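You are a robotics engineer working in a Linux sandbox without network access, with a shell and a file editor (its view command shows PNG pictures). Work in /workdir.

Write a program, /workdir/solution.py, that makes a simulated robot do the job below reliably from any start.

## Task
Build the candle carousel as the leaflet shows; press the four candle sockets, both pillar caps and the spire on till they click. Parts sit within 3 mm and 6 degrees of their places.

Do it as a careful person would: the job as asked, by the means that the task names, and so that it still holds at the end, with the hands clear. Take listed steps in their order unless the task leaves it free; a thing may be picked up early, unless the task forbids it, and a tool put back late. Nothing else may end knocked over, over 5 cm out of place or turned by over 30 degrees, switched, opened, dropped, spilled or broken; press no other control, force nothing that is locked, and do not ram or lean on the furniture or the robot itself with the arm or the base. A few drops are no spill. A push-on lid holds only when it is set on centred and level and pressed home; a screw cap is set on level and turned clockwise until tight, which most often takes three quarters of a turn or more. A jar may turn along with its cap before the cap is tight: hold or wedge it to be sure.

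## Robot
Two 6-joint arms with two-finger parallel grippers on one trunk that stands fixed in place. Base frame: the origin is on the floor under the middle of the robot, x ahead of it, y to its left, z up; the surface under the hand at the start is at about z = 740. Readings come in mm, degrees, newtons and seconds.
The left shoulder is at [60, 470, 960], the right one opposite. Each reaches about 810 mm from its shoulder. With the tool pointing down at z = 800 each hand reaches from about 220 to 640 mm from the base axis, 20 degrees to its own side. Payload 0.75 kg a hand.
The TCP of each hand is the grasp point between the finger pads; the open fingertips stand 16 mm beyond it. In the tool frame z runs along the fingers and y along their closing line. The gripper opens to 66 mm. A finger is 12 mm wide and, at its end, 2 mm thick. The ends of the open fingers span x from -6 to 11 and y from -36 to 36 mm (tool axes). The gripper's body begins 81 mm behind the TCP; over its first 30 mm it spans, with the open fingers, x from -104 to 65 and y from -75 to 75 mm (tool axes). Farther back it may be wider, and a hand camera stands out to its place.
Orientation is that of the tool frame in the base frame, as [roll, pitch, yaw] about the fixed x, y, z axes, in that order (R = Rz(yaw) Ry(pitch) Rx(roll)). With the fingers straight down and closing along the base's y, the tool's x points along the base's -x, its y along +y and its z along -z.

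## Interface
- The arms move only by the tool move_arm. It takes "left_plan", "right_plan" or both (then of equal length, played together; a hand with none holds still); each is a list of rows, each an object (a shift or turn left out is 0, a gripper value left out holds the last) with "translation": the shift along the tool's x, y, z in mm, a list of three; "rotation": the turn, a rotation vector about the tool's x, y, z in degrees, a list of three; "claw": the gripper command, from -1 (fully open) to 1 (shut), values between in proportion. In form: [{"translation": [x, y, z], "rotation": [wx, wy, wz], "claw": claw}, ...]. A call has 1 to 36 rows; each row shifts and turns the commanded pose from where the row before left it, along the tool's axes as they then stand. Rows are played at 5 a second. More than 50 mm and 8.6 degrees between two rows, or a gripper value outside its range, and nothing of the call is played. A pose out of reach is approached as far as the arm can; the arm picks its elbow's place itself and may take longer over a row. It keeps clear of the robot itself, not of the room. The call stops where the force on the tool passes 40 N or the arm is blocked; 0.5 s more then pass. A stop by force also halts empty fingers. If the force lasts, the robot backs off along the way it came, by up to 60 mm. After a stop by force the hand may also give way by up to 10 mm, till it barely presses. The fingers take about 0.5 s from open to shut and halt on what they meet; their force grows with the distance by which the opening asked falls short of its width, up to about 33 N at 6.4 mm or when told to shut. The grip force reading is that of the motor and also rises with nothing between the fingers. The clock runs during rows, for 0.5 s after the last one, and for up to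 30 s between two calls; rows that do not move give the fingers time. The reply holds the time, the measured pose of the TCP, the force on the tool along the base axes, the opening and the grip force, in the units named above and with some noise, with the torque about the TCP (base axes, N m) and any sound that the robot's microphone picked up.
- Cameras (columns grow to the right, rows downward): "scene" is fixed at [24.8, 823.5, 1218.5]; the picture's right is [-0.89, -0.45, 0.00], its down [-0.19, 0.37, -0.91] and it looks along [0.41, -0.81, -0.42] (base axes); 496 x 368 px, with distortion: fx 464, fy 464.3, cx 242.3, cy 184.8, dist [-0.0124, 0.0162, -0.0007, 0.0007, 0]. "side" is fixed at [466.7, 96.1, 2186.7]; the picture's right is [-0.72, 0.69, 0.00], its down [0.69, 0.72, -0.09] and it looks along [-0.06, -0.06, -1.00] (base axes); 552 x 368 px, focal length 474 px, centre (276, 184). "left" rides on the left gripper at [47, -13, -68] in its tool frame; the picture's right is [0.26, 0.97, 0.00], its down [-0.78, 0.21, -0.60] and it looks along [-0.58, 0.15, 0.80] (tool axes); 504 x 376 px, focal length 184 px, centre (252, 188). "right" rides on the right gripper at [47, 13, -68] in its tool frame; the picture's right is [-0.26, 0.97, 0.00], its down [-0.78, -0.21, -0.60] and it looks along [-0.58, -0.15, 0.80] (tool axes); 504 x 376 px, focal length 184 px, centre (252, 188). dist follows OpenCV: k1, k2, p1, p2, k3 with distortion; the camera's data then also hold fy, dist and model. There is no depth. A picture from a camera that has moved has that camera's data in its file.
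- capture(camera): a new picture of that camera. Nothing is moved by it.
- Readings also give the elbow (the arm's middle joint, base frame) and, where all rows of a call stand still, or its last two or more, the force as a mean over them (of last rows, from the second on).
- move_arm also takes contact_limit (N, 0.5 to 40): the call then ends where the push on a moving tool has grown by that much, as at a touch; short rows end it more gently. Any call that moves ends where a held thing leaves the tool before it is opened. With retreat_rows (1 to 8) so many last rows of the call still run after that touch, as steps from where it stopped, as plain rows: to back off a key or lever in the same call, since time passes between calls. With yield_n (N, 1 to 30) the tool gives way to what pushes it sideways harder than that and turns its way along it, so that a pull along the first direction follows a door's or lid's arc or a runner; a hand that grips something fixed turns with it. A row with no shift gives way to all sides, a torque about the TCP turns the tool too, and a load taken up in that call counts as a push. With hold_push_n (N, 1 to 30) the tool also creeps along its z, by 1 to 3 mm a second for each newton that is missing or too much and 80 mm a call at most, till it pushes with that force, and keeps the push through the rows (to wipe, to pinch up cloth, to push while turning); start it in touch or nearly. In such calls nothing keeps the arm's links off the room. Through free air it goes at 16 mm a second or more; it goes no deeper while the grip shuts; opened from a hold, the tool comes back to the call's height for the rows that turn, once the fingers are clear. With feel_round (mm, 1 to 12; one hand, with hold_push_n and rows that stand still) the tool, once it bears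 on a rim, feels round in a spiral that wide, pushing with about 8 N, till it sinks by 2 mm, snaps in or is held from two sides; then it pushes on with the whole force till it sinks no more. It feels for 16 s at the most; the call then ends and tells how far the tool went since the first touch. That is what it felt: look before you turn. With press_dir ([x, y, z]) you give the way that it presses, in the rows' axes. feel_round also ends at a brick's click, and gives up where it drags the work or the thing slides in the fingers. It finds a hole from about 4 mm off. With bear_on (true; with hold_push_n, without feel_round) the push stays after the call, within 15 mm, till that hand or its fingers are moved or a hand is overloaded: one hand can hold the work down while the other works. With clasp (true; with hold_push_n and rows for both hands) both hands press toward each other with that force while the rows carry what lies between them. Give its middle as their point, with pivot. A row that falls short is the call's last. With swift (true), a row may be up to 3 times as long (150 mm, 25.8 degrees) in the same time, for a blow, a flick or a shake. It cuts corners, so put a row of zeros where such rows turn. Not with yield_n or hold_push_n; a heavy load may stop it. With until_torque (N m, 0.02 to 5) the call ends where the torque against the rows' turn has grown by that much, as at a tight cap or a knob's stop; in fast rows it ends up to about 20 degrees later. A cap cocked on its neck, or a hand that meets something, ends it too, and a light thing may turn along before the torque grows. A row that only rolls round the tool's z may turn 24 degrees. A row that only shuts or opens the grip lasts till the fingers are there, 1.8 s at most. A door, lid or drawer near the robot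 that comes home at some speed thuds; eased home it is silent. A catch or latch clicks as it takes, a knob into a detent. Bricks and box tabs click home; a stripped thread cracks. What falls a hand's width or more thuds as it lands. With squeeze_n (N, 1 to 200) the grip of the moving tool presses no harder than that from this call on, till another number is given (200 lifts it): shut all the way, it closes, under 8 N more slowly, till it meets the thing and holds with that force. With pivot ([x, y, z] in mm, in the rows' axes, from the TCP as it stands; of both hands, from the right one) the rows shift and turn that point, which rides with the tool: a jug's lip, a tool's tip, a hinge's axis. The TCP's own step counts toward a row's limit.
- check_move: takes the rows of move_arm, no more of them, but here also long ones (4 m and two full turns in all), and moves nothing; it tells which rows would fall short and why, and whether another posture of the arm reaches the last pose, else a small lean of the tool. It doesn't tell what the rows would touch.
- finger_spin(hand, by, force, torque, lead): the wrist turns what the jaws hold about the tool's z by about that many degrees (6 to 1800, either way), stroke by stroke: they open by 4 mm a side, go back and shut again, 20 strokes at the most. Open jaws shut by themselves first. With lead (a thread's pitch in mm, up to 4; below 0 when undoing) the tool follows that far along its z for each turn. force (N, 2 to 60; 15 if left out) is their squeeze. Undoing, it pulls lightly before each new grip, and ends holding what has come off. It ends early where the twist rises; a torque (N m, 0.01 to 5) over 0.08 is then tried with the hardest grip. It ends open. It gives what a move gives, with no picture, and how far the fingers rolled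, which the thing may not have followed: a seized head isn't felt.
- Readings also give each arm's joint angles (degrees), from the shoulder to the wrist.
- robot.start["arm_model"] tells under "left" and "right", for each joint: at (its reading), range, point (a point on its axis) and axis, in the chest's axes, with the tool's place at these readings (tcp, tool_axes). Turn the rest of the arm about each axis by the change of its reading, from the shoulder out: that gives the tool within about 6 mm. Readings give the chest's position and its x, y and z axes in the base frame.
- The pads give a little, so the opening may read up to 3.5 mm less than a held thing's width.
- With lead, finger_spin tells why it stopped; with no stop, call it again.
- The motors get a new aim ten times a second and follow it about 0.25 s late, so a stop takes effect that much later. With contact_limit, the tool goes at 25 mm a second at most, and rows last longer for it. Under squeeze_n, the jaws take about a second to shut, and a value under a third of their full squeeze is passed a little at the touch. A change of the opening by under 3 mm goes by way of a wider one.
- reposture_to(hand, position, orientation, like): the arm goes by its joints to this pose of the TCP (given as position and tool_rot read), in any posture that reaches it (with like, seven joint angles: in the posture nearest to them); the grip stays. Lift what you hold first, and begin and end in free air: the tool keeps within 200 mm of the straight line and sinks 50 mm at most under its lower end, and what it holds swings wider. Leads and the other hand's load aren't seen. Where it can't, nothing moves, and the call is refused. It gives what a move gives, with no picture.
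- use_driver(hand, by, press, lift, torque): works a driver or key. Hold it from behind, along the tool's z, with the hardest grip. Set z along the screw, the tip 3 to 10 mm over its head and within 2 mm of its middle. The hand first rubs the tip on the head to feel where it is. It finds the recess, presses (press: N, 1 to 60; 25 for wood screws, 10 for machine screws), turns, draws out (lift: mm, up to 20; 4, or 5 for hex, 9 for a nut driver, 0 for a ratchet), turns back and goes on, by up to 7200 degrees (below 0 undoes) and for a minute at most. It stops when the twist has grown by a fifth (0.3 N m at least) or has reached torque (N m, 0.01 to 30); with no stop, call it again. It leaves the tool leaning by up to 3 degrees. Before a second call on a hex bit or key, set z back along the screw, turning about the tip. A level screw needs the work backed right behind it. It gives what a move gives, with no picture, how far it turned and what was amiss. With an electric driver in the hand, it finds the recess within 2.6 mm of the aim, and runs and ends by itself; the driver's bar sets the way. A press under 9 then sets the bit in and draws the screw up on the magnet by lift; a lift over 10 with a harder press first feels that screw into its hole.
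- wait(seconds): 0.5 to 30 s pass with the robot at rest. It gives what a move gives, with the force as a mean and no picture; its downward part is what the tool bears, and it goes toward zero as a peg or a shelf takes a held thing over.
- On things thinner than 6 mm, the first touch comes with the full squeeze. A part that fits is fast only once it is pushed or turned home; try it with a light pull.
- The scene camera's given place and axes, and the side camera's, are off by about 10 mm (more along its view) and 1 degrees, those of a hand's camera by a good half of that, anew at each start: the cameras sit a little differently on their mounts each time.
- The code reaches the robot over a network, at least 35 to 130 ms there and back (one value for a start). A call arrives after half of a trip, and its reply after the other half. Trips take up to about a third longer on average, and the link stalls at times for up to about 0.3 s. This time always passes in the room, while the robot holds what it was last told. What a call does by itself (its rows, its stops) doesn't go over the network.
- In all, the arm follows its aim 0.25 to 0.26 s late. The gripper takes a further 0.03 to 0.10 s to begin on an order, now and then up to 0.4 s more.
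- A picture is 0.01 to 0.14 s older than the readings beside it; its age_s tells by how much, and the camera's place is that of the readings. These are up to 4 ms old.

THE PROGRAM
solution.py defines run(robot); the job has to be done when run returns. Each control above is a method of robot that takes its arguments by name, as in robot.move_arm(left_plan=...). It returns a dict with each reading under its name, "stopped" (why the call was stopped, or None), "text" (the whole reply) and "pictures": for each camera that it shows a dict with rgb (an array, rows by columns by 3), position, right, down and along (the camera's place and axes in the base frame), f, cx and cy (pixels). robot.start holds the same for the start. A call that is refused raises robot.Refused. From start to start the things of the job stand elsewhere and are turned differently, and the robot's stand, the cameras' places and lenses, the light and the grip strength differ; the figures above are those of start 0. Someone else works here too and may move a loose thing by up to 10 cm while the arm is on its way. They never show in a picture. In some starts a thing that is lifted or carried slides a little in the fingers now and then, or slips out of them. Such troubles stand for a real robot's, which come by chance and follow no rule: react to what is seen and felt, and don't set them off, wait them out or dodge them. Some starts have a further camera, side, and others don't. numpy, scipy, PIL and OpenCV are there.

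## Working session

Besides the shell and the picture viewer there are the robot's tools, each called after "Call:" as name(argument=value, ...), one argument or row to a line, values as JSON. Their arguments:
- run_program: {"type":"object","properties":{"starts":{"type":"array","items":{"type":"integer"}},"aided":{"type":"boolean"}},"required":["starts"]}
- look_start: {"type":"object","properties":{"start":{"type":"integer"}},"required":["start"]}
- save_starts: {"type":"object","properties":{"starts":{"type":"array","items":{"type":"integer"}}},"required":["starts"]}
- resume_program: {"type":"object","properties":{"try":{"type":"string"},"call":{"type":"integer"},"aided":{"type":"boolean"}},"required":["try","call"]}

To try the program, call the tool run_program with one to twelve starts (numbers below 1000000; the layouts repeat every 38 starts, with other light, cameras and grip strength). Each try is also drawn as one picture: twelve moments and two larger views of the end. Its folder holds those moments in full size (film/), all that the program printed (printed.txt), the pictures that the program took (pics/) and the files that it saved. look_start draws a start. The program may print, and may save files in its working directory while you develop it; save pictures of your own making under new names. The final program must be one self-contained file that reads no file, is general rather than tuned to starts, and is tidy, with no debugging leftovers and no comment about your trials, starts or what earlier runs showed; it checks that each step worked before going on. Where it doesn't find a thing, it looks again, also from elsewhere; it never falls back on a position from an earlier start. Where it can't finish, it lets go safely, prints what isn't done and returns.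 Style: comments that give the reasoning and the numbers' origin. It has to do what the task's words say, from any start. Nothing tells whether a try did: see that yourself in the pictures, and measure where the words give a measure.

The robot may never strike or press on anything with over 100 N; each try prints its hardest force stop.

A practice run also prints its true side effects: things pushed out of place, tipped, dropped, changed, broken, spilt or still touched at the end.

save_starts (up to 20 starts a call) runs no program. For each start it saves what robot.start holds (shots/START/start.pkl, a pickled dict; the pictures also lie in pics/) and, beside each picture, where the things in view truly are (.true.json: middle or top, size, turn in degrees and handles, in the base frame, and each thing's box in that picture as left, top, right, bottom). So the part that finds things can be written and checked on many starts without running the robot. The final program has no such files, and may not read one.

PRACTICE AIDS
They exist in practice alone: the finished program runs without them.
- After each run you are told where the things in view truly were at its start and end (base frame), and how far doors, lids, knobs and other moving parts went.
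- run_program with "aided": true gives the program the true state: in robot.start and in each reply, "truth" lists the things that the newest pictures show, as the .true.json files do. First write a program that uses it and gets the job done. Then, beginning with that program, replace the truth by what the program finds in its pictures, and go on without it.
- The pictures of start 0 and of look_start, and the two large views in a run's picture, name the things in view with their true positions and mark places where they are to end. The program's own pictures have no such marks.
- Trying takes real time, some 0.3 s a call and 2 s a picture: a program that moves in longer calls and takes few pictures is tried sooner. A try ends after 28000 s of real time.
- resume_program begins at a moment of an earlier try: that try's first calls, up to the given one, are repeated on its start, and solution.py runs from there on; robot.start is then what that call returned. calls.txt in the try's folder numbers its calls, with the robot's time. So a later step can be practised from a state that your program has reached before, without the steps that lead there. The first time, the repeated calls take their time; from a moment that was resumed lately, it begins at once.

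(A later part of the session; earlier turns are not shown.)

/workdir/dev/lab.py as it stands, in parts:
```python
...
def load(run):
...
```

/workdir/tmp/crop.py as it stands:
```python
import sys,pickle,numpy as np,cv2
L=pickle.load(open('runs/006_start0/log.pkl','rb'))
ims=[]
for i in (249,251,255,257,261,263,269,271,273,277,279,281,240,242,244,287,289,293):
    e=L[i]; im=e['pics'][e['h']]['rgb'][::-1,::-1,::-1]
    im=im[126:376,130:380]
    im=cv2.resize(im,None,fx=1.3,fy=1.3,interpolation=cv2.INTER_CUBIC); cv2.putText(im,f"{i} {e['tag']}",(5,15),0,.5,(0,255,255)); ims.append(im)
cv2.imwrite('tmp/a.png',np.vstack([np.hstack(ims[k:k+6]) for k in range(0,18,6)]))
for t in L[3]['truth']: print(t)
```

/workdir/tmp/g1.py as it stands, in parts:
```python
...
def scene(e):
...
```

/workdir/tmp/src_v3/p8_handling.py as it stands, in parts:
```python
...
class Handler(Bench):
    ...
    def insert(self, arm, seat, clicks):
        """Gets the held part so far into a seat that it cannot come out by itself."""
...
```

Call:
run_program(
  starts=[302,303,304,305,306,307,308,309,310,311,312,313],
)

```text
start 302: the program ran to its end; ended at 1998 s after 1084 calls; force stops 0; side effects: none; picture: runs/033_start302/film.png
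truly, at the start (base frame, mm): carousel base middle [478.0, 30.0, 749.0], turned -90.0 degrees; red candle middle [343.0, 417.0, 780.0], turned -89.0 degrees; red candle middle [344.0, 361.0, 780.0], turned -89.0 degrees; red candle middle [344.0, 305.0, 780.0], turned -89.0 degrees; red candle middle [345.0, 249.0, 780.0], turned -89.0 degrees; spindle bush middle [324.0, -31.0, 750.0], turned 16.0 degrees; turntable middle [558.0, -295.0, 844.0], turned -90.0 degrees; wooden tree middle [322.0, -112.0, 766.0], turned -160.0 degrees; wooden tree middle [619.0, 5.0, 766.0], turned 88.0 degrees; wooden tree middle [414.0, -271.0, 766.0], turned 19.0 degrees; pillar middle [558.0, -150.0, 818.0], turned -90.0 degrees; pillar middle [558.0, -205.0, 818.0], turned -90.0 degrees; cross bar middle [316.0, -284.0, 745.0], turned -93.0 degrees; carousel fan middle [497.0, 260.0, 756.0], turned 90.0 degrees; candle socket middle [287.0, 416.0, 763.0], turned -89.0 degrees; candle socket middle [288.0, 360.0, 763.0], turned -89.0 degrees
truly, at the end (base frame, mm): carousel base middle [414.0, 2.0, 749.0], turned -88.0 degrees; red candle middle [354.0, 56.0, 798.0], turned -90.0 degrees; red candle middle [469.0, 61.0, 798.0], turned -91.0 degrees; red candle middle [359.0, -58.0, 798.0], turned -19.0 degrees; red candle middle [473.0, -52.0, 797.0], turned 19.0 degrees; spindle bush middle [414.0, 2.0, 758.0], turned 33.0 degrees; turntable middle [414.0, 2.0, 852.0], turned 78.0 degrees; wooden tree middle [394.0, -21.0, 800.0], turned 1.0 degrees; wooden tree middle [404.0, 32.0, 800.0], turned 18.0 degrees; wooden tree middle [444.0, -4.0, 800.0], turned 51.0 degrees; pillar middle [411.0, 74.0, 819.0], turned -81.0 degrees; pillar middle [417.0, -70.0, 819.0],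 turned -71.0 degrees; cross bar middle [414.0, 2.0, 880.0], turned 92.0 degrees; carousel fan middle [414.0, 3.0, 924.0], turned 90.0 degrees; candle socket middle [354.0, 57.0, 763.0], turned -127.0 degrees; candle socket middle [468.0, 61.0, 763.0], turned 146.0 degrees
Setback: the fingers missed the tree.
Setback: the tree is not where it was.
The carousel is built.

start 303: the program ran to its end; ended at 1708 s after 966 calls; force stops 0; side effects: none; picture: runs/033_start303/film.png
truly, at the start (base frame, mm): carousel base middle [515.0, 48.0, 749.0], turned -84.0 degrees; red candle middle [336.0, 333.0, 780.0], turned -91.0 degrees; red candle middle [335.0, 277.0, 780.0], turned -91.0 degrees; red candle middle [335.0, 221.0, 780.0], turned -91.0 degrees; red candle middle [334.0, 165.0, 780.0], turned -91.0 degrees; spindle bush middle [389.0, -265.0, 750.0], turned 35.0 degrees; turntable middle [576.0, -303.0, 844.0], turned -81.0 degrees; wooden tree middle [436.0, -221.0, 766.0], turned 129.0 degrees; wooden tree middle [361.0, -66.0, 766.0], turned 126.0 degrees; wooden tree middle [393.0, -121.0, 766.0], turned 43.0 degrees; pillar middle [554.0, -160.0, 818.0], turned -81.0 degrees; pillar middle [562.0, -214.0, 818.0], turned -81.0 degrees; cross bar middle [337.0, -337.0, 745.0], turned 97.0 degrees; carousel fan middle [514.0, 278.0, 756.0], turned -90.0 degrees; candle socket middle [280.0, 334.0, 763.0], turned -91.0 degrees; candle socket middle [279.0, 278.0, 763.0], turned -91.0 degrees
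truly, at the end (base frame, mm): carousel base middle [436.0, 7.0, 749.0], turned -85.0 degrees; red candle middle [374.0, 58.0, 798.0], turned -70.0 degrees; red candle middle [487.0, 69.0, 797.0], turned -79.0 degrees; red candle middle [384.0, -55.0, 798.0], turned -19.0 degrees; red candle middle [498.0, -44.0, 797.0], turned -70.0 degrees; spindle bush middle [436.0, 7.0, 758.0], turned -15.0 degrees; turntable middle [436.0, 7.0, 852.0], turned -156.0 degrees; wooden tree middle [418.0, -18.0, 800.0], turned 86.0 degrees; wooden tree middle [424.0, 36.0, 800.0], turned 100.0 degrees; wooden tree middle [467.0, 4.0, 800.0], turned -81.0 degrees; pillar middle [443.0, -65.0, 819.0], turned -58.0 degrees; pillar middle [429.0, 79.0, 819.0], turned -139.0 degrees; cross bar middle [436.0, 7.0, 880.0], turned -84.0 degrees; carousel fan middle [437.0, 7.0, 924.0], turned -83.0 degrees; candle socket middle [374.0, 58.0, 763.0], turned -110.0 degrees; candle socket middle [487.0, 69.0, 763.0], turned -22.0 degrees
The carousel is built.

start 304: the program ran to its end; ended at 1588 s after 934 calls; force stops 0; side effects: none; picture: runs/033_start304/film.png
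truly, at the start (base frame, mm): carousel base middle [442.0, 23.0, 749.0], turned 178.0 degrees; red candle middle [376.0, 362.0, 780.0], turned -100.0 degrees; red candle middle [366.0, 307.0, 780.0], turned -100.0 degrees; red candle middle [356.0, 252.0, 780.0], turned -100.0 degrees; red candle middle [345.0, 197.0, 780.0], turned -100.0 degrees; spindle bush middle [289.0, -295.0, 750.0], turned -174.0 degrees; turntable middle [547.0, -289.0, 844.0], turned -98.0 degrees; wooden tree middle [272.0, 47.0, 766.0], turned -56.0 degrees; wooden tree middle [460.0, -275.0, 766.0], turned -178.0 degrees; wooden tree middle [265.0, -203.0, 766.0], turned -96.0 degrees; pillar middle [567.0, -145.0, 818.0], turned -98.0 degrees; pillar middle [559.0, -199.0, 818.0], turned -98.0 degrees; cross bar middle [378.0, -256.0, 745.0], turned -62.0 degrees; carousel fan middle [538.0, 360.0, 756.0], turned -136.0 degrees; candle socket middle [321.0, 373.0, 763.0], turned -100.0 degrees; candle socket middle [311.0, 317.0, 763.0], turned -100.0 degrees
truly, at the end (base frame, mm): carousel base middle [409.0, 24.0, 749.0], turned 177.0 degrees; red candle middle [354.0, 83.0, 798.0], turned -160.0 degrees; red candle middle [468.0, 79.0, 798.0], turned -121.0 degrees; red candle middle [349.0, -31.0, 798.0], turned 19.0 degrees; red candle middle [463.0, -35.0, 797.0], turned -80.0 degrees; spindle bush middle [409.0, 24.0, 758.0], turned 120.0 degrees; turntable middle [409.0, 24.0, 852.0], turned -33.0 degrees; wooden tree middle [395.0, 52.0, 800.0], turned 11.0 degrees; wooden tree middle [440.0, 22.0, 800.0], turned -158.0 degrees; wooden tree middle [392.0, -2.0, 800.0], turned -166.0 degrees; pillar middle [337.0, 27.0, 819.0], turned -60.0 degrees; pillar middle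 [481.0, 21.0, 819.0], turned -81.0 degrees; cross bar middle [409.0, 24.0, 880.0], turned 177.0 degrees; carousel fan middle [409.0, 24.0, 924.0], turned -145.0 degrees; candle socket middle [354.0, 84.0, 763.0], turned -127.0 degrees; candle socket middle [468.0, 78.0, 763.0], turned -64.0 degrees
The carousel is built.

start 305: the program ran to its end; ended at 1658 s after 970 calls; force stops 0; side effects: none; picture: runs/033_start305/film.png
truly, at the start (base frame, mm): carousel base middle [470.0, -70.0, 749.0], turned -87.0 degrees; red candle middle [350.0, 311.0, 780.0], turned -86.0 degrees; red candle middle [353.0, 256.0, 780.0], turned -86.0 degrees; red candle middle [357.0, 200.0, 780.0], turned -86.0 degrees; red candle middle [360.0, 144.0, 780.0], turned -86.0 degrees; spindle bush middle [306.0, -420.0, 750.0], turned -65.0 degrees; turntable middle [510.0, -391.0, 844.0], turned -90.0 degrees; wooden tree middle [409.0, -467.0, 766.0], turned -90.0 degrees; wooden tree middle [603.0, -33.0, 766.0], turned 87.0 degrees; wooden tree middle [291.0, -105.0, 766.0], turned -158.0 degrees; pillar middle [510.0, -245.0, 818.0], turned -90.0 degrees; pillar middle [510.0, -300.0, 818.0], turned -90.0 degrees; cross bar middle [364.0, -270.0, 745.0], turned -129.0 degrees; carousel fan middle [536.0, 222.0, 756.0], turned -174.0 degrees; candle socket middle [294.0, 308.0, 763.0], turned -86.0 degrees; candle socket middle [298.0, 252.0, 763.0], turned -86.0 degrees
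truly, at the end (base frame, mm): carousel base middle [382.0, 2.0, 749.0], turned -84.0 degrees; red candle middle [319.0, 52.0, 797.0], turned -61.0 degrees; red candle middle [432.0, 65.0, 797.0], turned -43.0 degrees; red candle middle [332.0, -61.0, 797.0], turned -57.0 degrees; red candle middle [445.0, -49.0, 797.0], turned -51.0 degrees; spindle bush middle [382.0, 2.0, 758.0], turned -152.0 degrees; turntable middle [382.0, 2.0, 852.0], turned -155.0 degrees; wooden tree middle [365.0, -23.0, 800.0], turned 89.0 degrees; wooden tree middle [369.0, 30.0, 800.0], turned -44.0 degrees; wooden tree middle [413.0, 0.0, 800.0], turned 102.0 degrees; pillar middle [374.0, 73.0, 819.0], turned -26.0 degrees; pillar middle [390.0, -69.0, 819.0], turned -55.0 degrees; cross bar middle [382.0, 2.0, 880.0], turned -84.0 degrees; carousel fan middle [382.0, 3.0, 924.0], turned 168.0 degrees; candle socket middle [319.0, 52.0, 763.0], turned -106.0 degrees; candle socket middle [433.0, 65.0, 763.0], turned -96.0 degrees
The carousel is built.

start 306: the program ran to its end; ended at 1661 s after 990 calls; force stops 0; side effects: none; picture: runs/033_start306/film.png
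truly, at the start (base frame, mm): carousel base middle [566.0, -95.0, 749.0], turned -91.0 degrees; red candle middle [462.0, 276.0, 780.0], turned -92.0 degrees; red candle middle [459.0, 220.0, 780.0], turned -92.0 degrees; red candle middle [457.0, 164.0, 780.0], turned -92.0 degrees; red candle middle [455.0, 108.0, 780.0], turned -92.0 degrees; spindle bush middle [504.0, -251.0, 750.0], turned 78.0 degrees; turntable middle [651.0, -415.0, 844.0], turned -95.0 degrees; wooden tree middle [705.0, -117.0, 766.0], turned 93.0 degrees; wooden tree middle [547.0, -266.0, 766.0], turned -10.0 degrees; wooden tree middle [532.0, -418.0, 766.0], turned -80.0 degrees; pillar middle [663.0, -271.0, 818.0], turned -95.0 degrees; pillar middle [658.0, -325.0, 818.0], turned -95.0 degrees; cross bar middle [429.0, -305.0, 745.0], turned -100.0 degrees; carousel fan middle [640.0, 193.0, 756.0], turned -85.0 degrees; candle socket middle [406.0, 278.0, 763.0], turned -92.0 degrees; candle socket middle [404.0, 222.0, 763.0], turned -92.0 degrees
truly, at the end (base frame, mm): carousel base middle [463.0, -44.0, 749.0], turned -95.0 degrees; red candle middle [410.0, 18.0, 797.0], turned -91.0 degrees; red candle middle [524.0, 8.0, 797.0], turned -99.0 degrees; red candle middle [401.0, -96.0, 798.0], turned -51.0 degrees; red candle middle [515.0, -105.0, 797.0], turned -32.0 degrees; spindle bush middle [463.0, -44.0, 758.0], turned 132.0 degrees; turntable middle [463.0, -44.0, 852.0], turned 71.0 degrees; wooden tree middle [440.0, -65.0, 800.0], turned 152.0 degrees; wooden tree middle [492.0, -54.0, 800.0], turned 51.0 degrees; wooden tree middle [457.0, -14.0, 800.0], turned 66.0 degrees; pillar middle [469.0, 28.0, 819.0], turned -88.0 degrees; pillar middle [457.0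, -116.0, 819.0], turned -70.0 degrees; cross bar middle [463.0, -44.0, 880.0], turned -95.0 degrees; carousel fan middle [463.0, -45.0, 924.0], turned -81.0 degrees; candle socket middle [410.0, 18.0, 763.0], turned -104.0 degrees; candle socket middle [524.0, 8.0, 763.0], turned 169.0 degrees
Setback: the fan is not where it was.
The carousel is built.

start 307: the program ran to its end; ended at 1724 s after 956 calls; force stops 0; side effects: none; picture: runs/033_start307/film.png
truly, at the start (base frame, mm): carousel base middle [493.0, 9.0, 749.0], turned -104.0 degrees; red candle middle [349.0, 355.0, 780.0], turned -94.0 degrees; red candle middle [345.0, 299.0, 780.0], turned -94.0 degrees; red candle middle [342.0, 243.0, 780.0], turned -94.0 degrees; red candle middle [338.0, 187.0, 780.0], turned -94.0 degrees; spindle bush middle [280.0, -163.0, 750.0], turned 119.0 degrees; turntable middle [592.0, -330.0, 844.0], turned -87.0 degrees; wooden tree middle [320.0, 14.0, 766.0], turned 126.0 degrees; wooden tree middle [318.0, -39.0, 766.0], turned -48.0 degrees; wooden tree middle [481.0, -405.0, 766.0], turned 170.0 degrees; pillar middle [584.0, -185.0, 818.0], turned -87.0 degrees; pillar middle [587.0, -240.0, 818.0], turned -87.0 degrees; cross bar middle [324.0, -180.0, 745.0], turned -92.0 degrees; carousel fan middle [498.0, 334.0, 756.0], turned -116.0 degrees; candle socket middle [293.0, 358.0, 763.0], turned -94.0 degrees; candle socket middle [290.0, 302.0, 763.0], turned -94.0 degrees
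truly, at the end (base frame, mm): carousel base middle [462.0, 3.0, 749.0], turned -104.0 degrees; red candle middle [421.0, 72.0, 797.0], turned -91.0 degrees; red candle middle [393.0, -38.0, 798.0], turned -31.0 degrees; red candle middle [531.0, 44.0, 798.0], turned -41.0 degrees; red candle middle [504.0, -66.0, 798.0], turned -92.0 degrees; spindle bush middle [462.0, 3.0, 758.0], turned 47.0 degrees; turntable middle [462.0, 3.0, 852.0], turned -57.0 degrees; wooden tree middle [461.0, 34.0, 800.0], turned 155.0 degrees; wooden tree middle [436.0, -13.0, 800.0], turned -149.0 degrees; wooden tree middle [490.0, -11.0, 800.0], turned 174.0 degrees; pillar middle [444.0, -67.0, 819.0], turned -72.0 degrees; pillar middle [480.0, 73.0, 819.0], turned -160.0 degrees; cross bar middle [462.0, 3.0, 880.0], turned -104.0 degrees; carousel fan middle [462.0, 4.0, 924.0], turned -88.0 degrees; candle socket middle [421.0, 72.0, 763.0], turned -125.0 degrees; candle socket middle [393.0, -38.0, 763.0], turned 126.0 degrees
Setback: the pillar cap is not where it was.
The carousel is built.

start 308: the program ran to its end; ended at 1670 s after 923 calls; force stops 0; side effects: none; picture: runs/033_start308/film.png
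truly, at the start (base frame, mm): carousel base middle [393.0, 28.0, 749.0], turned -89.0 degrees; red candle middle [360.0, 402.0, 780.0], turned -85.0 degrees; red candle middle [364.0, 346.0, 780.0], turned -85.0 degrees; red candle middle [369.0, 291.0, 780.0], turned -85.0 degrees; red candle middle [374.0, 235.0, 780.0], turned -85.0 degrees; spindle bush middle [684.0, -285.0, 750.0], turned -10.0 degrees; turntable middle [543.0, -291.0, 844.0], turned -89.0 degrees; wooden tree middle [394.0, -136.0, 766.0], turned 96.0 degrees; wooden tree middle [710.0, -208.0, 766.0], turned 169.0 degrees; wooden tree middle [582.0, 1.0, 766.0], turned 9.0 degrees; pillar middle [542.0, -146.0, 818.0], turned -89.0 degrees; pillar middle [542.0, -201.0, 818.0], turned -89.0 degrees; cross bar middle [332.0, -294.0, 745.0], turned 130.0 degrees; carousel fan middle [535.0, 390.0, 756.0], turned -172.0 degrees; candle socket middle [304.0, 397.0, 763.0], turned -85.0 degrees; candle socket middle [309.0, 342.0, 763.0], turned -85.0 degrees
truly, at the end (base frame, mm): carousel base middle [393.0, 28.0, 749.0], turned -88.0 degrees; red candle middle [335.0, 84.0, 797.0], turned -81.0 degrees; red candle middle [448.0, 87.0, 798.0], turned -50.0 degrees; red candle middle [338.0, -31.0, 798.0], turned -59.0 degrees; red candle middle [452.0, -28.0, 798.0], turned -60.0 degrees; spindle bush middle [393.0, 28.0, 758.0], turned 43.0 degrees; turntable middle [394.0, 29.0, 852.0], turned -45.0 degrees; wooden tree middle [386.0, 59.0, 800.0], turned 68.0 degrees; wooden tree middle [424.0, 20.0, 800.0], turned -89.0 degrees; wooden tree middle [372.0, 7.0, 800.0], turned 50.0 degrees; pillar middle [395.0, -44.0, 819.0], turned -61.0 degrees; pillar middle [391.0, 100.0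, 819.0], turned -144.0 degrees; cross bar middle [393.0, 28.0, 880.0], turned 92.0 degrees; carousel fan middle [394.0, 29.0, 924.0], turned 101.0 degrees; candle socket middle [334.0, 83.0, 763.0], turned -125.0 degrees; candle socket middle [448.0, 87.0, 763.0], turned -100.0 degrees
The carousel is built.

start 309: the program ran to its end; ended at 2017 s after 1121 calls; force stops 0; side effects: none; picture: runs/033_start309/film.png
truly, at the start (base frame, mm): carousel base middle [549.0, 61.0, 749.0], turned -85.0 degrees; red candle middle [389.0, 407.0, 780.0], turned -81.0 degrees; red candle middle [398.0, 352.0, 780.0], turned -81.0 degrees; red candle middle [406.0, 297.0, 780.0], turned -81.0 degrees; red candle middle [415.0, 241.0, 780.0], turned -81.0 degrees; spindle bush middle [459.0, -215.0, 750.0], turned 148.0 degrees; turntable middle [583.0, -276.0, 844.0], turned -93.0 degrees; wooden tree middle [568.0, -389.0, 766.0], turned 141.0 degrees; wooden tree middle [329.0, 51.0, 766.0], turned 1.0 degrees; wooden tree middle [375.0, -317.0, 766.0], turned -57.0 degrees; pillar middle [591.0, -132.0, 818.0], turned -93.0 degrees; pillar middle [588.0, -187.0, 818.0], turned -93.0 degrees; cross bar middle [393.0, -56.0, 745.0], turned 84.0 degrees; carousel fan middle [624.0, 327.0, 756.0], turned 132.0 degrees; candle socket middle [334.0, 398.0, 763.0], turned -81.0 degrees; candle socket middle [342.0, 343.0, 763.0], turned -81.0 degrees
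truly, at the end (base frame, mm): carousel base middle [441.0, -11.0, 749.0], turned -87.0 degrees; red candle middle [382.0, 43.0, 798.0], turned -82.0 degrees; red candle middle [496.0, 47.0, 798.0], turned -81.0 degrees; red candle middle [387.0, -71.0, 797.0], turned -31.0 degrees; red candle middle [500.0, -66.0, 798.0], turned -7.0 degrees; spindle bush middle [441.0, -11.0, 758.0], turned 166.0 degrees; turntable middle [442.0, -11.0, 852.0], turned -61.0 degrees; wooden tree middle [414.0, -25.0, 800.0], turned 91.0 degrees; wooden tree middle [442.0, 21.0, 800.0], turned 19.0 degrees; wooden tree middle [468.0, -27.0, 800.0], turned -76.0 degrees; pillar middle [444.0, -83.0, 819.0], turned -79.0 degrees; pillar middle [438.0, 61.0, 819.0], turned -141.0 degrees; cross bar middle [441.0, -11.0, 880.0], turned 93.0 degrees; carousel fan middle [442.0, -11.0, 924.0], turned 124.0 degrees; candle socket middle [382.0, 43.0, 763.0], turned -112.0 degrees; candle socket middle [496.0, 48.0, 763.0], turned -155.0 degrees
Setback: the candle socket is not where it was.
The carousel is built.

start 310: the program ran to its end; ended at 1983 s after 1080 calls; force stops 0; side effects: none; picture: runs/033_start310/film.png
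truly, at the start (base frame, mm): carousel base middle [556.0, 120.0, 749.0], turned -73.0 degrees; red candle middle [388.0, 380.0, 780.0], turned -92.0 degrees; red candle middle [386.0, 324.0, 780.0], turned -92.0 degrees; red candle middle [384.0, 268.0, 780.0], turned -92.0 degrees; red candle middle [383.0, 212.0, 780.0], turned -92.0 degrees; spindle bush middle [583.0, -35.0, 750.0], turned 159.0 degrees; turntable middle [608.0, -245.0, 844.0], turned -90.0 degrees; wooden tree middle [375.0, 42.0, 766.0], turned 96.0 degrees; wooden tree middle [433.0, -75.0, 766.0], turned 25.0 degrees; wooden tree middle [717.0, -348.0, 766.0], turned 56.0 degrees; pillar middle [608.0, -100.0, 818.0], turned -90.0 degrees; pillar middle [608.0, -155.0, 818.0], turned -90.0 degrees; cross bar middle [334.0, -235.0, 745.0], turned 80.0 degrees; carousel fan middle [553.0, 434.0, 756.0], turned 163.0 degrees; candle socket middle [332.0, 382.0, 763.0], turned -92.0 degrees; candle socket middle [330.0, 326.0, 763.0], turned -92.0 degrees
truly, at the end (base frame, mm): carousel base middle [418.0, 8.0, 749.0], turned -74.0 degrees; red candle middle [347.0, 47.0, 798.0], turned -70.0 degrees; red candle middle [457.0, 79.0, 798.0], turned -50.0 degrees; red candle middle [380.0, -63.0, 798.0], turned -33.0 degrees; red candle middle [489.0, -31.0, 798.0], turned 119.0 degrees; spindle bush middle [418.0, 8.0, 758.0], turned -131.0 degrees; turntable middle [418.0, 8.0, 852.0], turned -51.0 degrees; wooden tree middle [414.0, 39.0, 800.0], turned 136.0 degrees; wooden tree middle [447.0, -3.0, 800.0], turned 13.0 degrees; wooden tree middle [394.0, -11.0, 800.0], turned 45.0 degrees; pillar middle [438.0, -61.0, 819.0], turned -68.0 degrees; pillar middle [398.0, 78.0, 819.0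], turned -106.0 degrees; cross bar middle [418.0, 8.0, 880.0], turned -73.0 degrees; carousel fan middle [418.0, 8.0, 924.0], turned 75.0 degrees; candle socket middle [347.0, 47.0, 763.0], turned -126.0 degrees; candle socket middle [457.0, 79.0, 763.0], turned -103.0 degrees
Setback: the base is not where it was.
Setback: the bush is not where it was.
The carousel is built.

start 311: the program ran to its end; ended at 1860 s after 1059 calls; force stops 0; side effects: none; picture: runs/033_start311/film.png
truly, at the start (base frame, mm): carousel base middle [603.0, 75.0, 749.0], turned -88.0 degrees; red candle middle [484.0, 463.0, 780.0], turned -100.0 degrees; red candle middle [475.0, 408.0, 780.0], turned -100.0 degrees; red candle middle [465.0, 352.0, 780.0], turned -100.0 degrees; red candle middle [456.0, 297.0, 780.0], turned -100.0 degrees; spindle bush middle [521.0, -211.0, 750.0], turned 109.0 degrees; turntable middle [602.0, -237.0, 844.0], turned -91.0 degrees; wooden tree middle [541.0, -353.0, 766.0], turned 111.0 degrees; wooden tree middle [718.0, -253.0, 766.0], turned 102.0 degrees; wooden tree middle [457.0, 52.0, 766.0], turned 132.0 degrees; pillar middle [606.0, -92.0, 818.0], turned -91.0 degrees; pillar middle [604.0, -147.0, 818.0], turned -91.0 degrees; cross bar middle [465.0, -193.0, 745.0], turned -100.0 degrees; carousel fan middle [642.0, 340.0, 756.0], turned 11.0 degrees; candle socket middle [429.0, 472.0, 763.0], turned -100.0 degrees; candle socket middle [420.0, 417.0, 763.0], turned -100.0 degrees
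truly, at the end (base frame, mm): carousel base middle [458.0, 46.0, 749.0], turned -85.0 degrees; red candle middle [510.0, 108.0, 798.0], turned -90.0 degrees; red candle middle [396.0, 98.0, 797.0], turned -99.0 degrees; red candle middle [406.0, -16.0, 798.0], turned -69.0 degrees; red candle middle [520.0, -5.0, 798.0], turned -20.0 degrees; spindle bush middle [458.0, 47.0, 758.0], turned 112.0 degrees; turntable middle [457.0, 46.0, 852.0], turned -68.0 degrees; wooden tree middle [482.0, 28.0, 800.0], turned 122.0 degrees; wooden tree middle [428.0, 35.0, 800.0], turned 103.0 degrees; wooden tree middle [461.0, 78.0, 800.0], turned 163.0 degrees; pillar middle [464.0, -25.0, 819.0], turned -74.0 degrees; pillar middle [451.0, 118.0, 819.0], turned -144.0 degrees; cross bar middle [457.0, 46.0, 880.0], turned -85.0 degrees; carousel fan middle [457.0, 47.0, 924.0], turned -31.0 degrees; candle socket middle [406.0, -16.0, 763.0], turned 168.0 degrees; candle socket middle [396.0, 98.0, 763.0], turned -141.0 degrees
Setback: the pillar cap is not where it was.
The carousel is built.

start 312: the program ran to its end; ended at 1813 s after 1046 calls; force stops 0; side effects: none; picture: runs/033_start312/film.png
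truly, at the start (base frame, mm): carousel base middle [534.0, 95.0, 749.0], turned -90.0 degrees; red candle middle [421.0, 429.0, 780.0], turned -101.0 degrees; red candle middle [410.0, 374.0, 780.0], turned -101.0 degrees; red candle middle [399.0, 319.0, 780.0], turned -101.0 degrees; red candle middle [389.0, 264.0, 780.0], turned -101.0 degrees; spindle bush middle [386.0, 34.0, 750.0], turned -162.0 degrees; turntable middle [562.0, -214.0, 844.0], turned -119.0 degrees; wooden tree middle [508.0, -348.0, 766.0], turned -115.0 degrees; wooden tree middle [625.0, -344.0, 766.0], turned 150.0 degrees; wooden tree middle [441.0, -75.0, 766.0], turned 142.0 degrees; pillar middle [633.0, -88.0, 818.0], turned -119.0 degrees; pillar middle [606.0, -135.0, 818.0], turned -119.0 degrees; cross bar middle [357.0, -139.0, 745.0], turned 117.0 degrees; carousel fan middle [613.0, 412.0, 756.0], turned 163.0 degrees; candle socket middle [366.0, 440.0, 763.0], turned -101.0 degrees; candle socket middle [355.0, 385.0, 763.0], turned -101.0 degrees
truly, at the end (base frame, mm): carousel base middle [461.0, -2.0, 749.0], turned -95.0 degrees; red candle middle [410.0, 60.0, 798.0], turned -130.0 degrees; red candle middle [399.0, -54.0, 798.0], turned -59.0 degrees; red candle middle [523.0, 50.0, 797.0], turned -101.0 degrees; red candle middle [513.0, -64.0, 798.0], turned -9.0 degrees; spindle bush middle [461.0, -2.0, 758.0], turned -151.0 degrees; turntable middle [461.0, -1.0, 852.0], turned 147.0 degrees; wooden tree middle [476.0, -29.0, 800.0], turned -106.0 degrees; wooden tree middle [430.0, 0.0, 800.0], turned 67.0 degrees; wooden tree middle [478.0, 25.0, 800.0], turned -80.0 degrees; pillar middle [455.0, -74.0, 819.0], turned -69.0 degrees; pillar middle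 [468.0, 70.0, 819.0], turned -160.0 degrees; cross bar middle [461.0, -2.0, 880.0], turned 85.0 degrees; carousel fan middle [461.0, -1.0, 924.0], turned 160.0 degrees; candle socket middle [410.0, 60.0, 763.0], turned -152.0 degrees; candle socket middle [523.0, 50.0, 763.0], turned -40.0 degrees
The carousel is built.

start 313: the program ran to its end; ended at 1682 s after 979 calls; force stops 0; side effects: none; picture: runs/033_start313/film.png
truly, at the start (base frame, mm): carousel base middle [480.0, -8.0, 749.0], turned -87.0 degrees; red candle middle [394.0, 366.0, 780.0], turned -99.0 degrees; red candle middle [385.0, 311.0, 780.0], turned -99.0 degrees; red candle middle [376.0, 255.0, 780.0], turned -99.0 degrees; red candle middle [367.0, 200.0, 780.0], turned -99.0 degrees; spindle bush middle [341.0, -335.0, 750.0], turned -82.0 degrees; turntable middle [570.0, -345.0, 844.0], turned -87.0 degrees; wooden tree middle [279.0, -218.0, 766.0], turned -75.0 degrees; wooden tree middle [643.0, 77.0, 766.0], turned 152.0 degrees; wooden tree middle [444.0, -267.0, 766.0], turned 56.0 degrees; pillar middle [562.0, -201.0, 818.0], turned -87.0 degrees; pillar middle [565.0, -256.0, 818.0], turned -87.0 degrees; cross bar middle [303.0, 17.0, 745.0], turned -80.0 degrees; carousel fan middle [544.0, 294.0, 756.0], turned 164.0 degrees; candle socket middle [339.0, 375.0, 763.0], turned -99.0 degrees; candle socket middle [330.0, 320.0, 763.0], turned -99.0 degrees
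truly, at the end (base frame, mm): carousel base middle [448.0, -10.0, 749.0], turned -88.0 degrees; red candle middle [388.0, 44.0, 797.0], turned -71.0 degrees; red candle middle [503.0, 49.0, 798.0], turned -90.0 degrees; red candle middle [393.0, -69.0, 797.0], turned -30.0 degrees; red candle middle [507.0, -65.0, 798.0], turned -70.0 degrees; spindle bush middle [448.0, -10.0, 758.0], turned -166.0 degrees; turntable middle [448.0, -10.0, 852.0], turned -161.0 degrees; wooden tree middle [427.0, -34.0, 800.0], turned -133.0 degrees; wooden tree middle [478.0, -16.0, 800.0], turned -15.0 degrees; wooden tree middle [438.0, 19.0, 800.0], turned -140.0 degrees; pillar middle [445.0, 62.0, 819.0], turned -75.0 degrees; pillar middle [451.0, -82.0, 819.0], turned -54.0 degrees; cross bar middle [448.0, -10.0, 880.0], turned -87.0 degrees; carousel fan middle [448.0, -11.0, 924.0], turned 178.0 degrees; candle socket middle [388.0, 44.0, 763.0], turned -126.0 degrees; candle socket middle [502.0, 49.0, 763.0], turned -20.0 degrees
The carousel is built.
```

View /workdir/runs/033_start302/film.png

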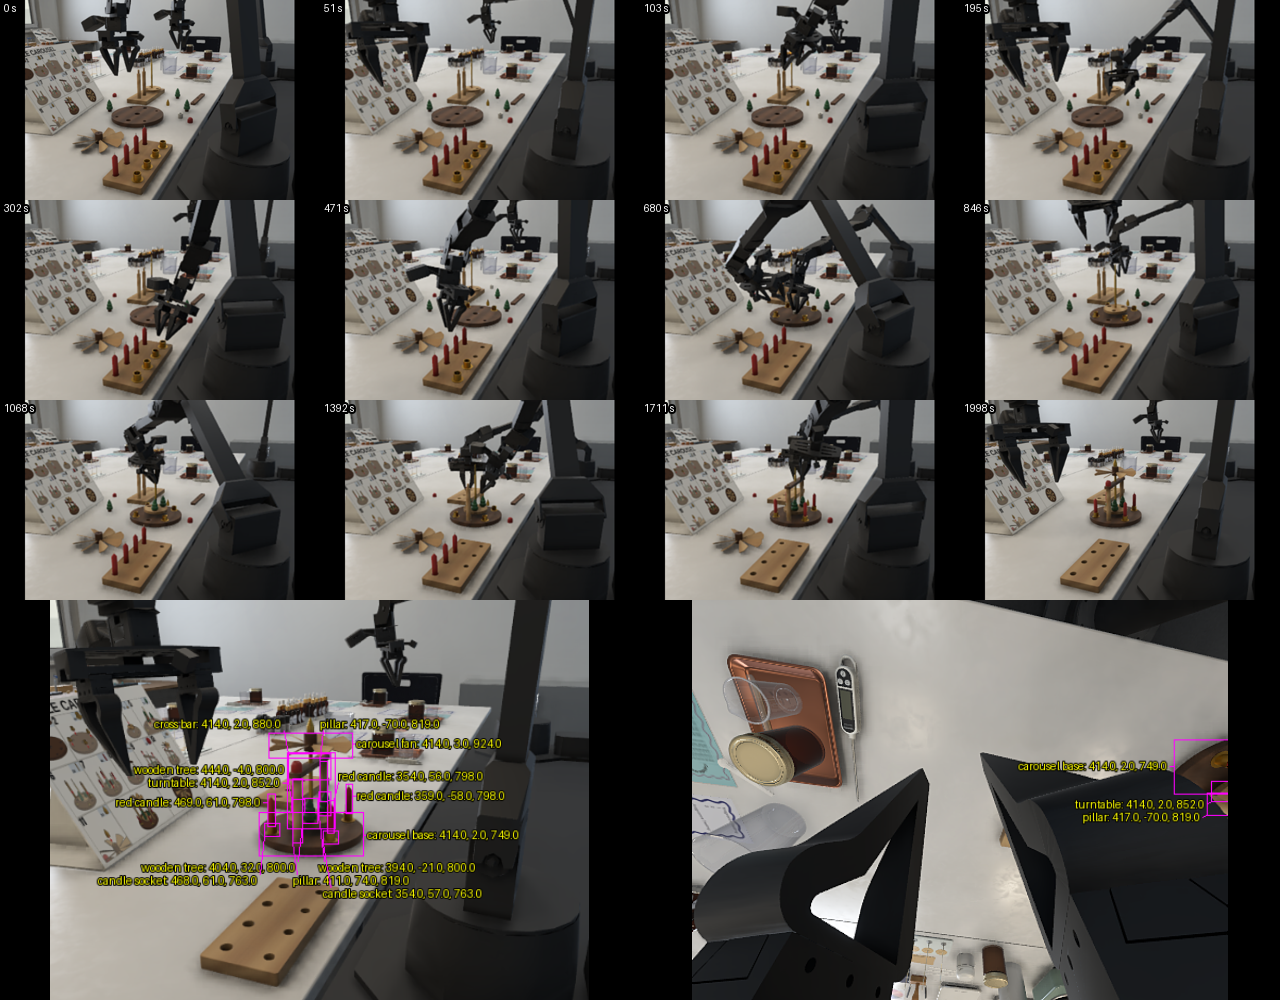

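```bash
cd /workdir && ls runs/033_start302 runs/033_start302/film && ls runs/033_start302/pics | tail -6 && tail -5 runs/033_start302/calls.txt | cut -c1-200 && cat dev/crop.py
```

```text
runs/033_start302:
calls.txt
film
film.png
pics
printed.txt
solution.py

runs/033_start302/film:
00_0s.png
01_51s.png
02_103s.png
03_195s.png
04_302s.png
05_471s.png
06_680s.png
07_846s.png
08_1068s.png
09_1392s.png
10_1711s.png
11_1998s.png
990_left.json
990_left.png
995_left.json
995_left.png
999_left.json
999_left.png
1080 1985.8 s move_arm
1081 1986.6 s reposture_to
1082 1991.2 s move_arm
1083 1992.1 s reposture_to
1084 1997.9 s move_arm
"""crop.py RUN x y z half_mm cols pics... : crops of a final run's pictures round a point (by the told camera)"""
import sys, json, glob, numpy as np, cv2, os
run=sys.argv[1]; p=np.array(list(map(float,sys.argv[2:5]))); half=float(sys.argv[5]); cols=int(sys.argv[6]); S=int(os.environ.get('S',300)); ims=[]
for n in sys.argv[7:]:
    f=glob.glob(f'/workdir/runs/{run}/pics/{int(n):03d}_*.png')[0]; c=json.load(open(f[:-3]+'json')); im=cv2.imread(f)
    d=p-c['position']; z=d@c['along']; u=np.array([c['cx']+c['f']*(d@c['right'])/z,c['cy']+c['f']*(d@c['down'])/z]); h=half*c['f']/z; s=S/2/h
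    im=cv2.warpAffine((255*(im/255)**.8).astype(np.uint8),np.array([[-s,0,S/2+s*u[0]],[0,-s,S/2+s*u[1]]]),(S,S),flags=cv2.INTER_CUBIC)
    cv2.putText(im,os.path.basename(f)[:-4],(4,14),0,.45,(0,0,255)); ims.append(im)
while len(ims)%cols: ims.append(ims[0]*0)
cv2.imwrite('/workdir/tmp/a.png',np.vstack([np.hstack(ims[k:k+cols]) for k in range(0,len(ims),cols)]))
```

```bash
cd /workdir && cat > dev/ends.py <<'E'
"""ends.py PREFIX x,y ... : the last side picture of each try (spire on) and the end frame of the scene camera"""
import sys, glob, json, os, cv2, numpy as np
runs=sorted(glob.glob(f'/workdir/runs/{sys.argv[1]}_start*')); ims=[]
for run,xy in zip(runs,sys.argv[2:]):
    p=np.array([*map(float,xy.split(',')),860.])
    im=cv2.imread(sorted(glob.glob(run+'/film/11_*'))[0])
    f=glob.glob(run+'/pics/*scene.json'); c=json.load(open(f[0]))
    k=im.shape[1]/cv2.imread(f[0][:-4]+'png').shape[1]
    d=p-c['position']; z=d@c['along']; u=k*np.array([c['cx']+c['f']*(d@c['right'])/z,c['cy']+c['f']*(d@c['down'])/z]); S=330; s=S/2/(150*k*c['f']/z)
    im=cv2.warpAffine((255*(im/255)**.75).astype(np.uint8),np.array([[s,0,S/2-s*u[0]],[0,s,S/2-s*u[1]]]),(S,S),flags=cv2.INTER_CUBIC)
    cv2.putText(im,run[-3:],(4,14),0,.5,(0,0,255)); ims.append(im)
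while len(ims)%4: ims.append(ims[0]*0)
cv2.imwrite('/workdir/tmp/ends.png',np.vstack([np.hstack(ims[k:k+4]) for k in range(0,len(ims),4)]))
E
ls runs/033_start302/pics | head -8; python dev/ends.py 033 414,2 436,7 409,24 382,2 463,-44 462,3 393,28 441,-11 418,8 458,46 461,-2 448,-10
```

```text
000_left.json
000_left.png
000_right.json
000_right.png
000_scene.json
000_scene.png
000_side.json
000_side.png
```

View /workdir/tmp/ends.png

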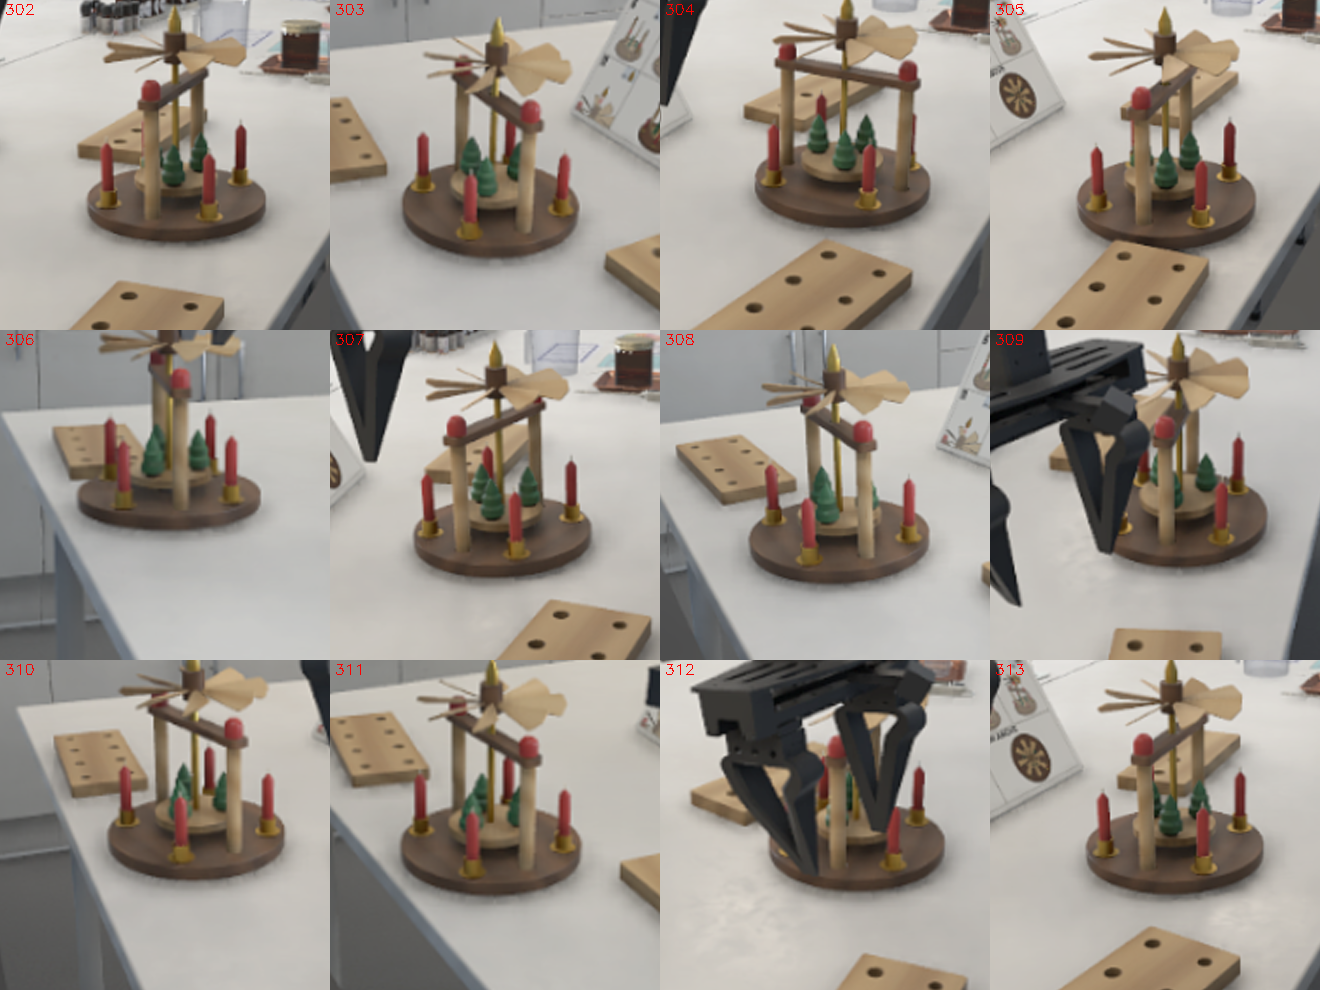

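```bash
cd /workdir && python - <<'E'
import cv2, numpy as np
a=[cv2.imread(f'runs/033_start{n}/film.png')[600:] for n in (306,312)]
cv2.imwrite('tmp/b.png',np.vstack(a))
E
for n in 306 312; do ls runs/033_start$n/pics | grep png | sort -n | tail -3 | tr '\n' ' '; done; echo; awk '$2>690 && $2<1260 && $4=="capture"{printf "%s(%d) ", $1,$2}' runs/033_start302/calls.txt; cat runs/033_start302/printed.txt
```

```text
1031_left.png 1033_right.png 1034_left.png 1077_right.png 1089_right.png 1090_left.png 
380(698) 384(705) 393(734) 394(734) 412(757) 413(757) 418(775) 422(781) 434(812) 439(827) 442(832) 446(840) 449(845) 454(860) 457(865) 462(877) 465(883) 468(909) 472(918) 487(957) 488(957) 490(961) 491(962) 502(976) 503(976) 507(987) 511(994) 522(1020) 523(1020) 535(1037) 536(1037) 541(1051) 545(1057) 557(1092) 561(1098) 573(1125) 574(1125) 588(1142) 589(1142) 594(1155) 598(1162) 608(1187) 609(1187) 611(1190) 612(1190) 633(1219) 634(1219) 638(1230) 642(1236) 651(1257) 652(1257) Setback: the fingers missed the tree.
Setback: the tree is not where it was.
The carousel is built.
```

View /workdir/tmp/b.png

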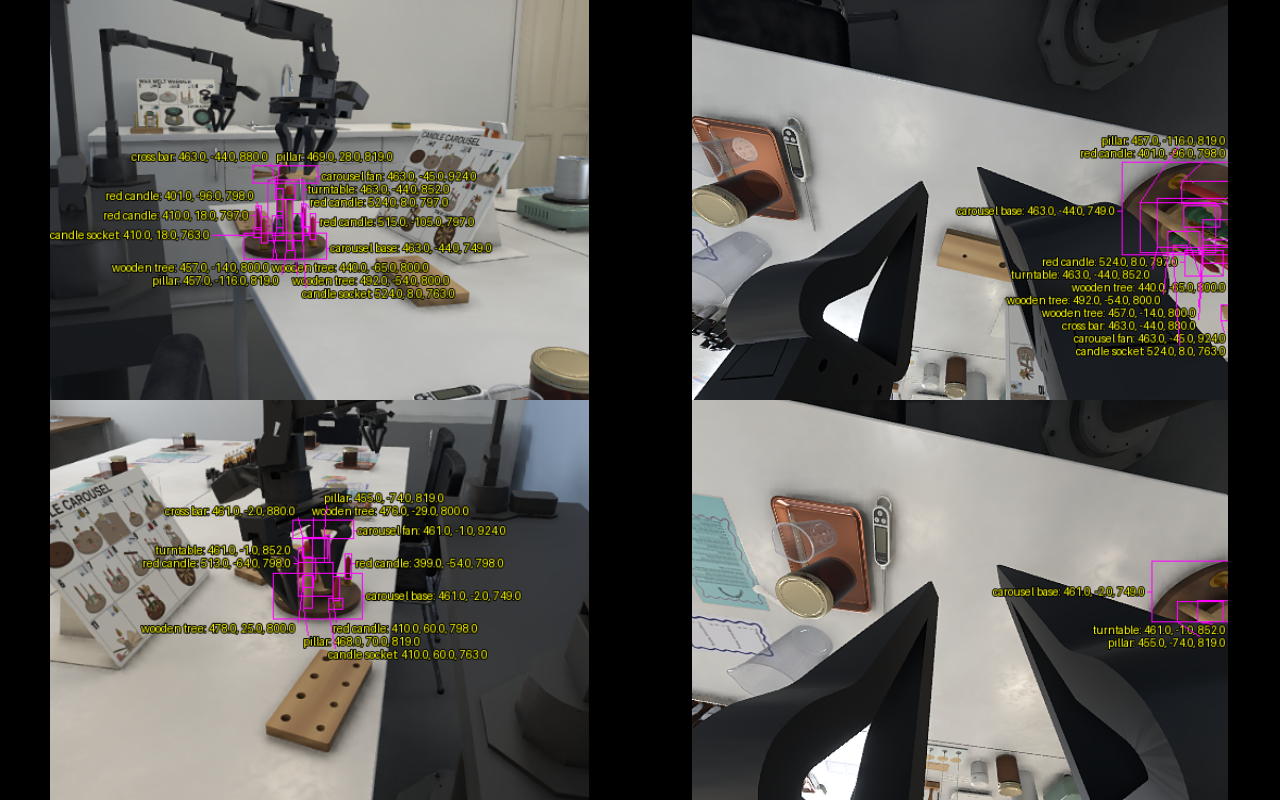

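```bash
cd /workdir && python - <<'E'
import cv2, numpy as np, glob
def g(run,n):
    f=glob.glob(f'runs/033_start{run}/pics/{n:03d}_*.png')[0]; im=cv2.rotate(cv2.imread(f),cv2.ROTATE_180); im=(255*(im/255)**.8).astype(np.uint8)
    cv2.putText(im,f'{run} {f.split("/")[-1]}',(4,16),0,.6,(0,0,255),2); return im
e=cv2.imread(glob.glob('runs/033_start306/film/11_*')[0]); print(e.shape); h,w=e.shape[:2]
e=cv2.resize(e[int(.33*h):int(.68*h),int(.27*w):int(.62*w)],(504,376),interpolation=cv2.INTER_CUBIC)
ims=[e,g(312,1033),g(312,1034)]+[g(302,n) for n in (418,422,434,439,468,472)]
cv2.imwrite('tmp/b.png',np.vstack([np.hstack(ims[k:k+3]) for k in range(0,9,3)]))
E
for n in 306 312; do ls runs/033_start$n/pics | grep png | sort -n | tail -3 | tr '\n' ' '; echo; done; sed -n 416,436p runs/033_start302/calls.txt
```

```text
(400, 640, 3)
1031_left.png 1033_right.png 1034_left.png 
1077_right.png 1089_right.png 1090_left.png 
416 768.4 s reposture_to
417 775.5 s move_arm
418 775.6 s capture
419 777.0 s move_arm
420 778.0 s reposture_to
421 781.8 s move_arm
422 781.9 s capture
423 784.0 s move_arm
424 785.7 s move_arm
425 788.3 s move_arm
426 790.3 s move_arm
427 791.1 s reposture_to
428 793.6 s move_arm
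429 794.6 s reposture_to
430 802.2 s move_arm
431 803.6 s reposture_to
432 810.6 s move_arm
433 812.0 s move_arm
434 812.1 s capture
435 813.1 s reposture_to
436 820.1 s move_armTraceback (most recent call last):
  File "<stdin>", line 7, in <module>
  File "<stdin>", line 3, in g
IndexError: list index out of range
```

View /workdir/tmp/b.png

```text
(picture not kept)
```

```bash
cd /workdir && cat > dev/bycall.py <<'E'
import cv2, numpy as np, glob, os
def g(run,call):
    calls=[int(l.split()[0]) for l in open(f'/workdir/runs/{run}/calls.txt') if l.split()[-1]=='capture']
    fs=sorted((f for f in glob.glob(f'/workdir/runs/{run}/pics/*.png') if '/000_' not in f),key=lambda f:int(os.path.basename(f).split('_')[0]))
    f=fs[call if call<0 else calls.index(call)]; im=cv2.rotate(cv2.imread(f),cv2.ROTATE_180); im=(255*(im/255)**.8).astype(np.uint8)
    cv2.putText(im,f'{run[-3:]} call {call} {os.path.basename(f)}',(4,16),0,.6,(0,0,255),2); return im
def sheet(ims,cols=3):
    while len(ims)%cols: ims.append(ims[0]*0)
    cv2.imwrite('/workdir/tmp/b.png',np.vstack([np.hstack(ims[k:k+cols]) for k in range(0,len(ims),cols)]))
E
python - <<'E'
import sys; sys.path.insert(0,'dev')
from bycall import *
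e=cv2.imread(glob.glob('runs/033_start306/film/11_*')[0]); h,w=e.shape[:2]
e=cv2.resize(e[int(.33*h):int(.68*h),int(.30*w):int(.59*w)],(504,376),interpolation=cv2.INTER_CUBIC)
sheet([e,g('033_start312',-2),g('033_start312',-1)]+[g('033_start302',n) for n in (418,422,434,439,468,472)])
E
```

```text
(no output)
```

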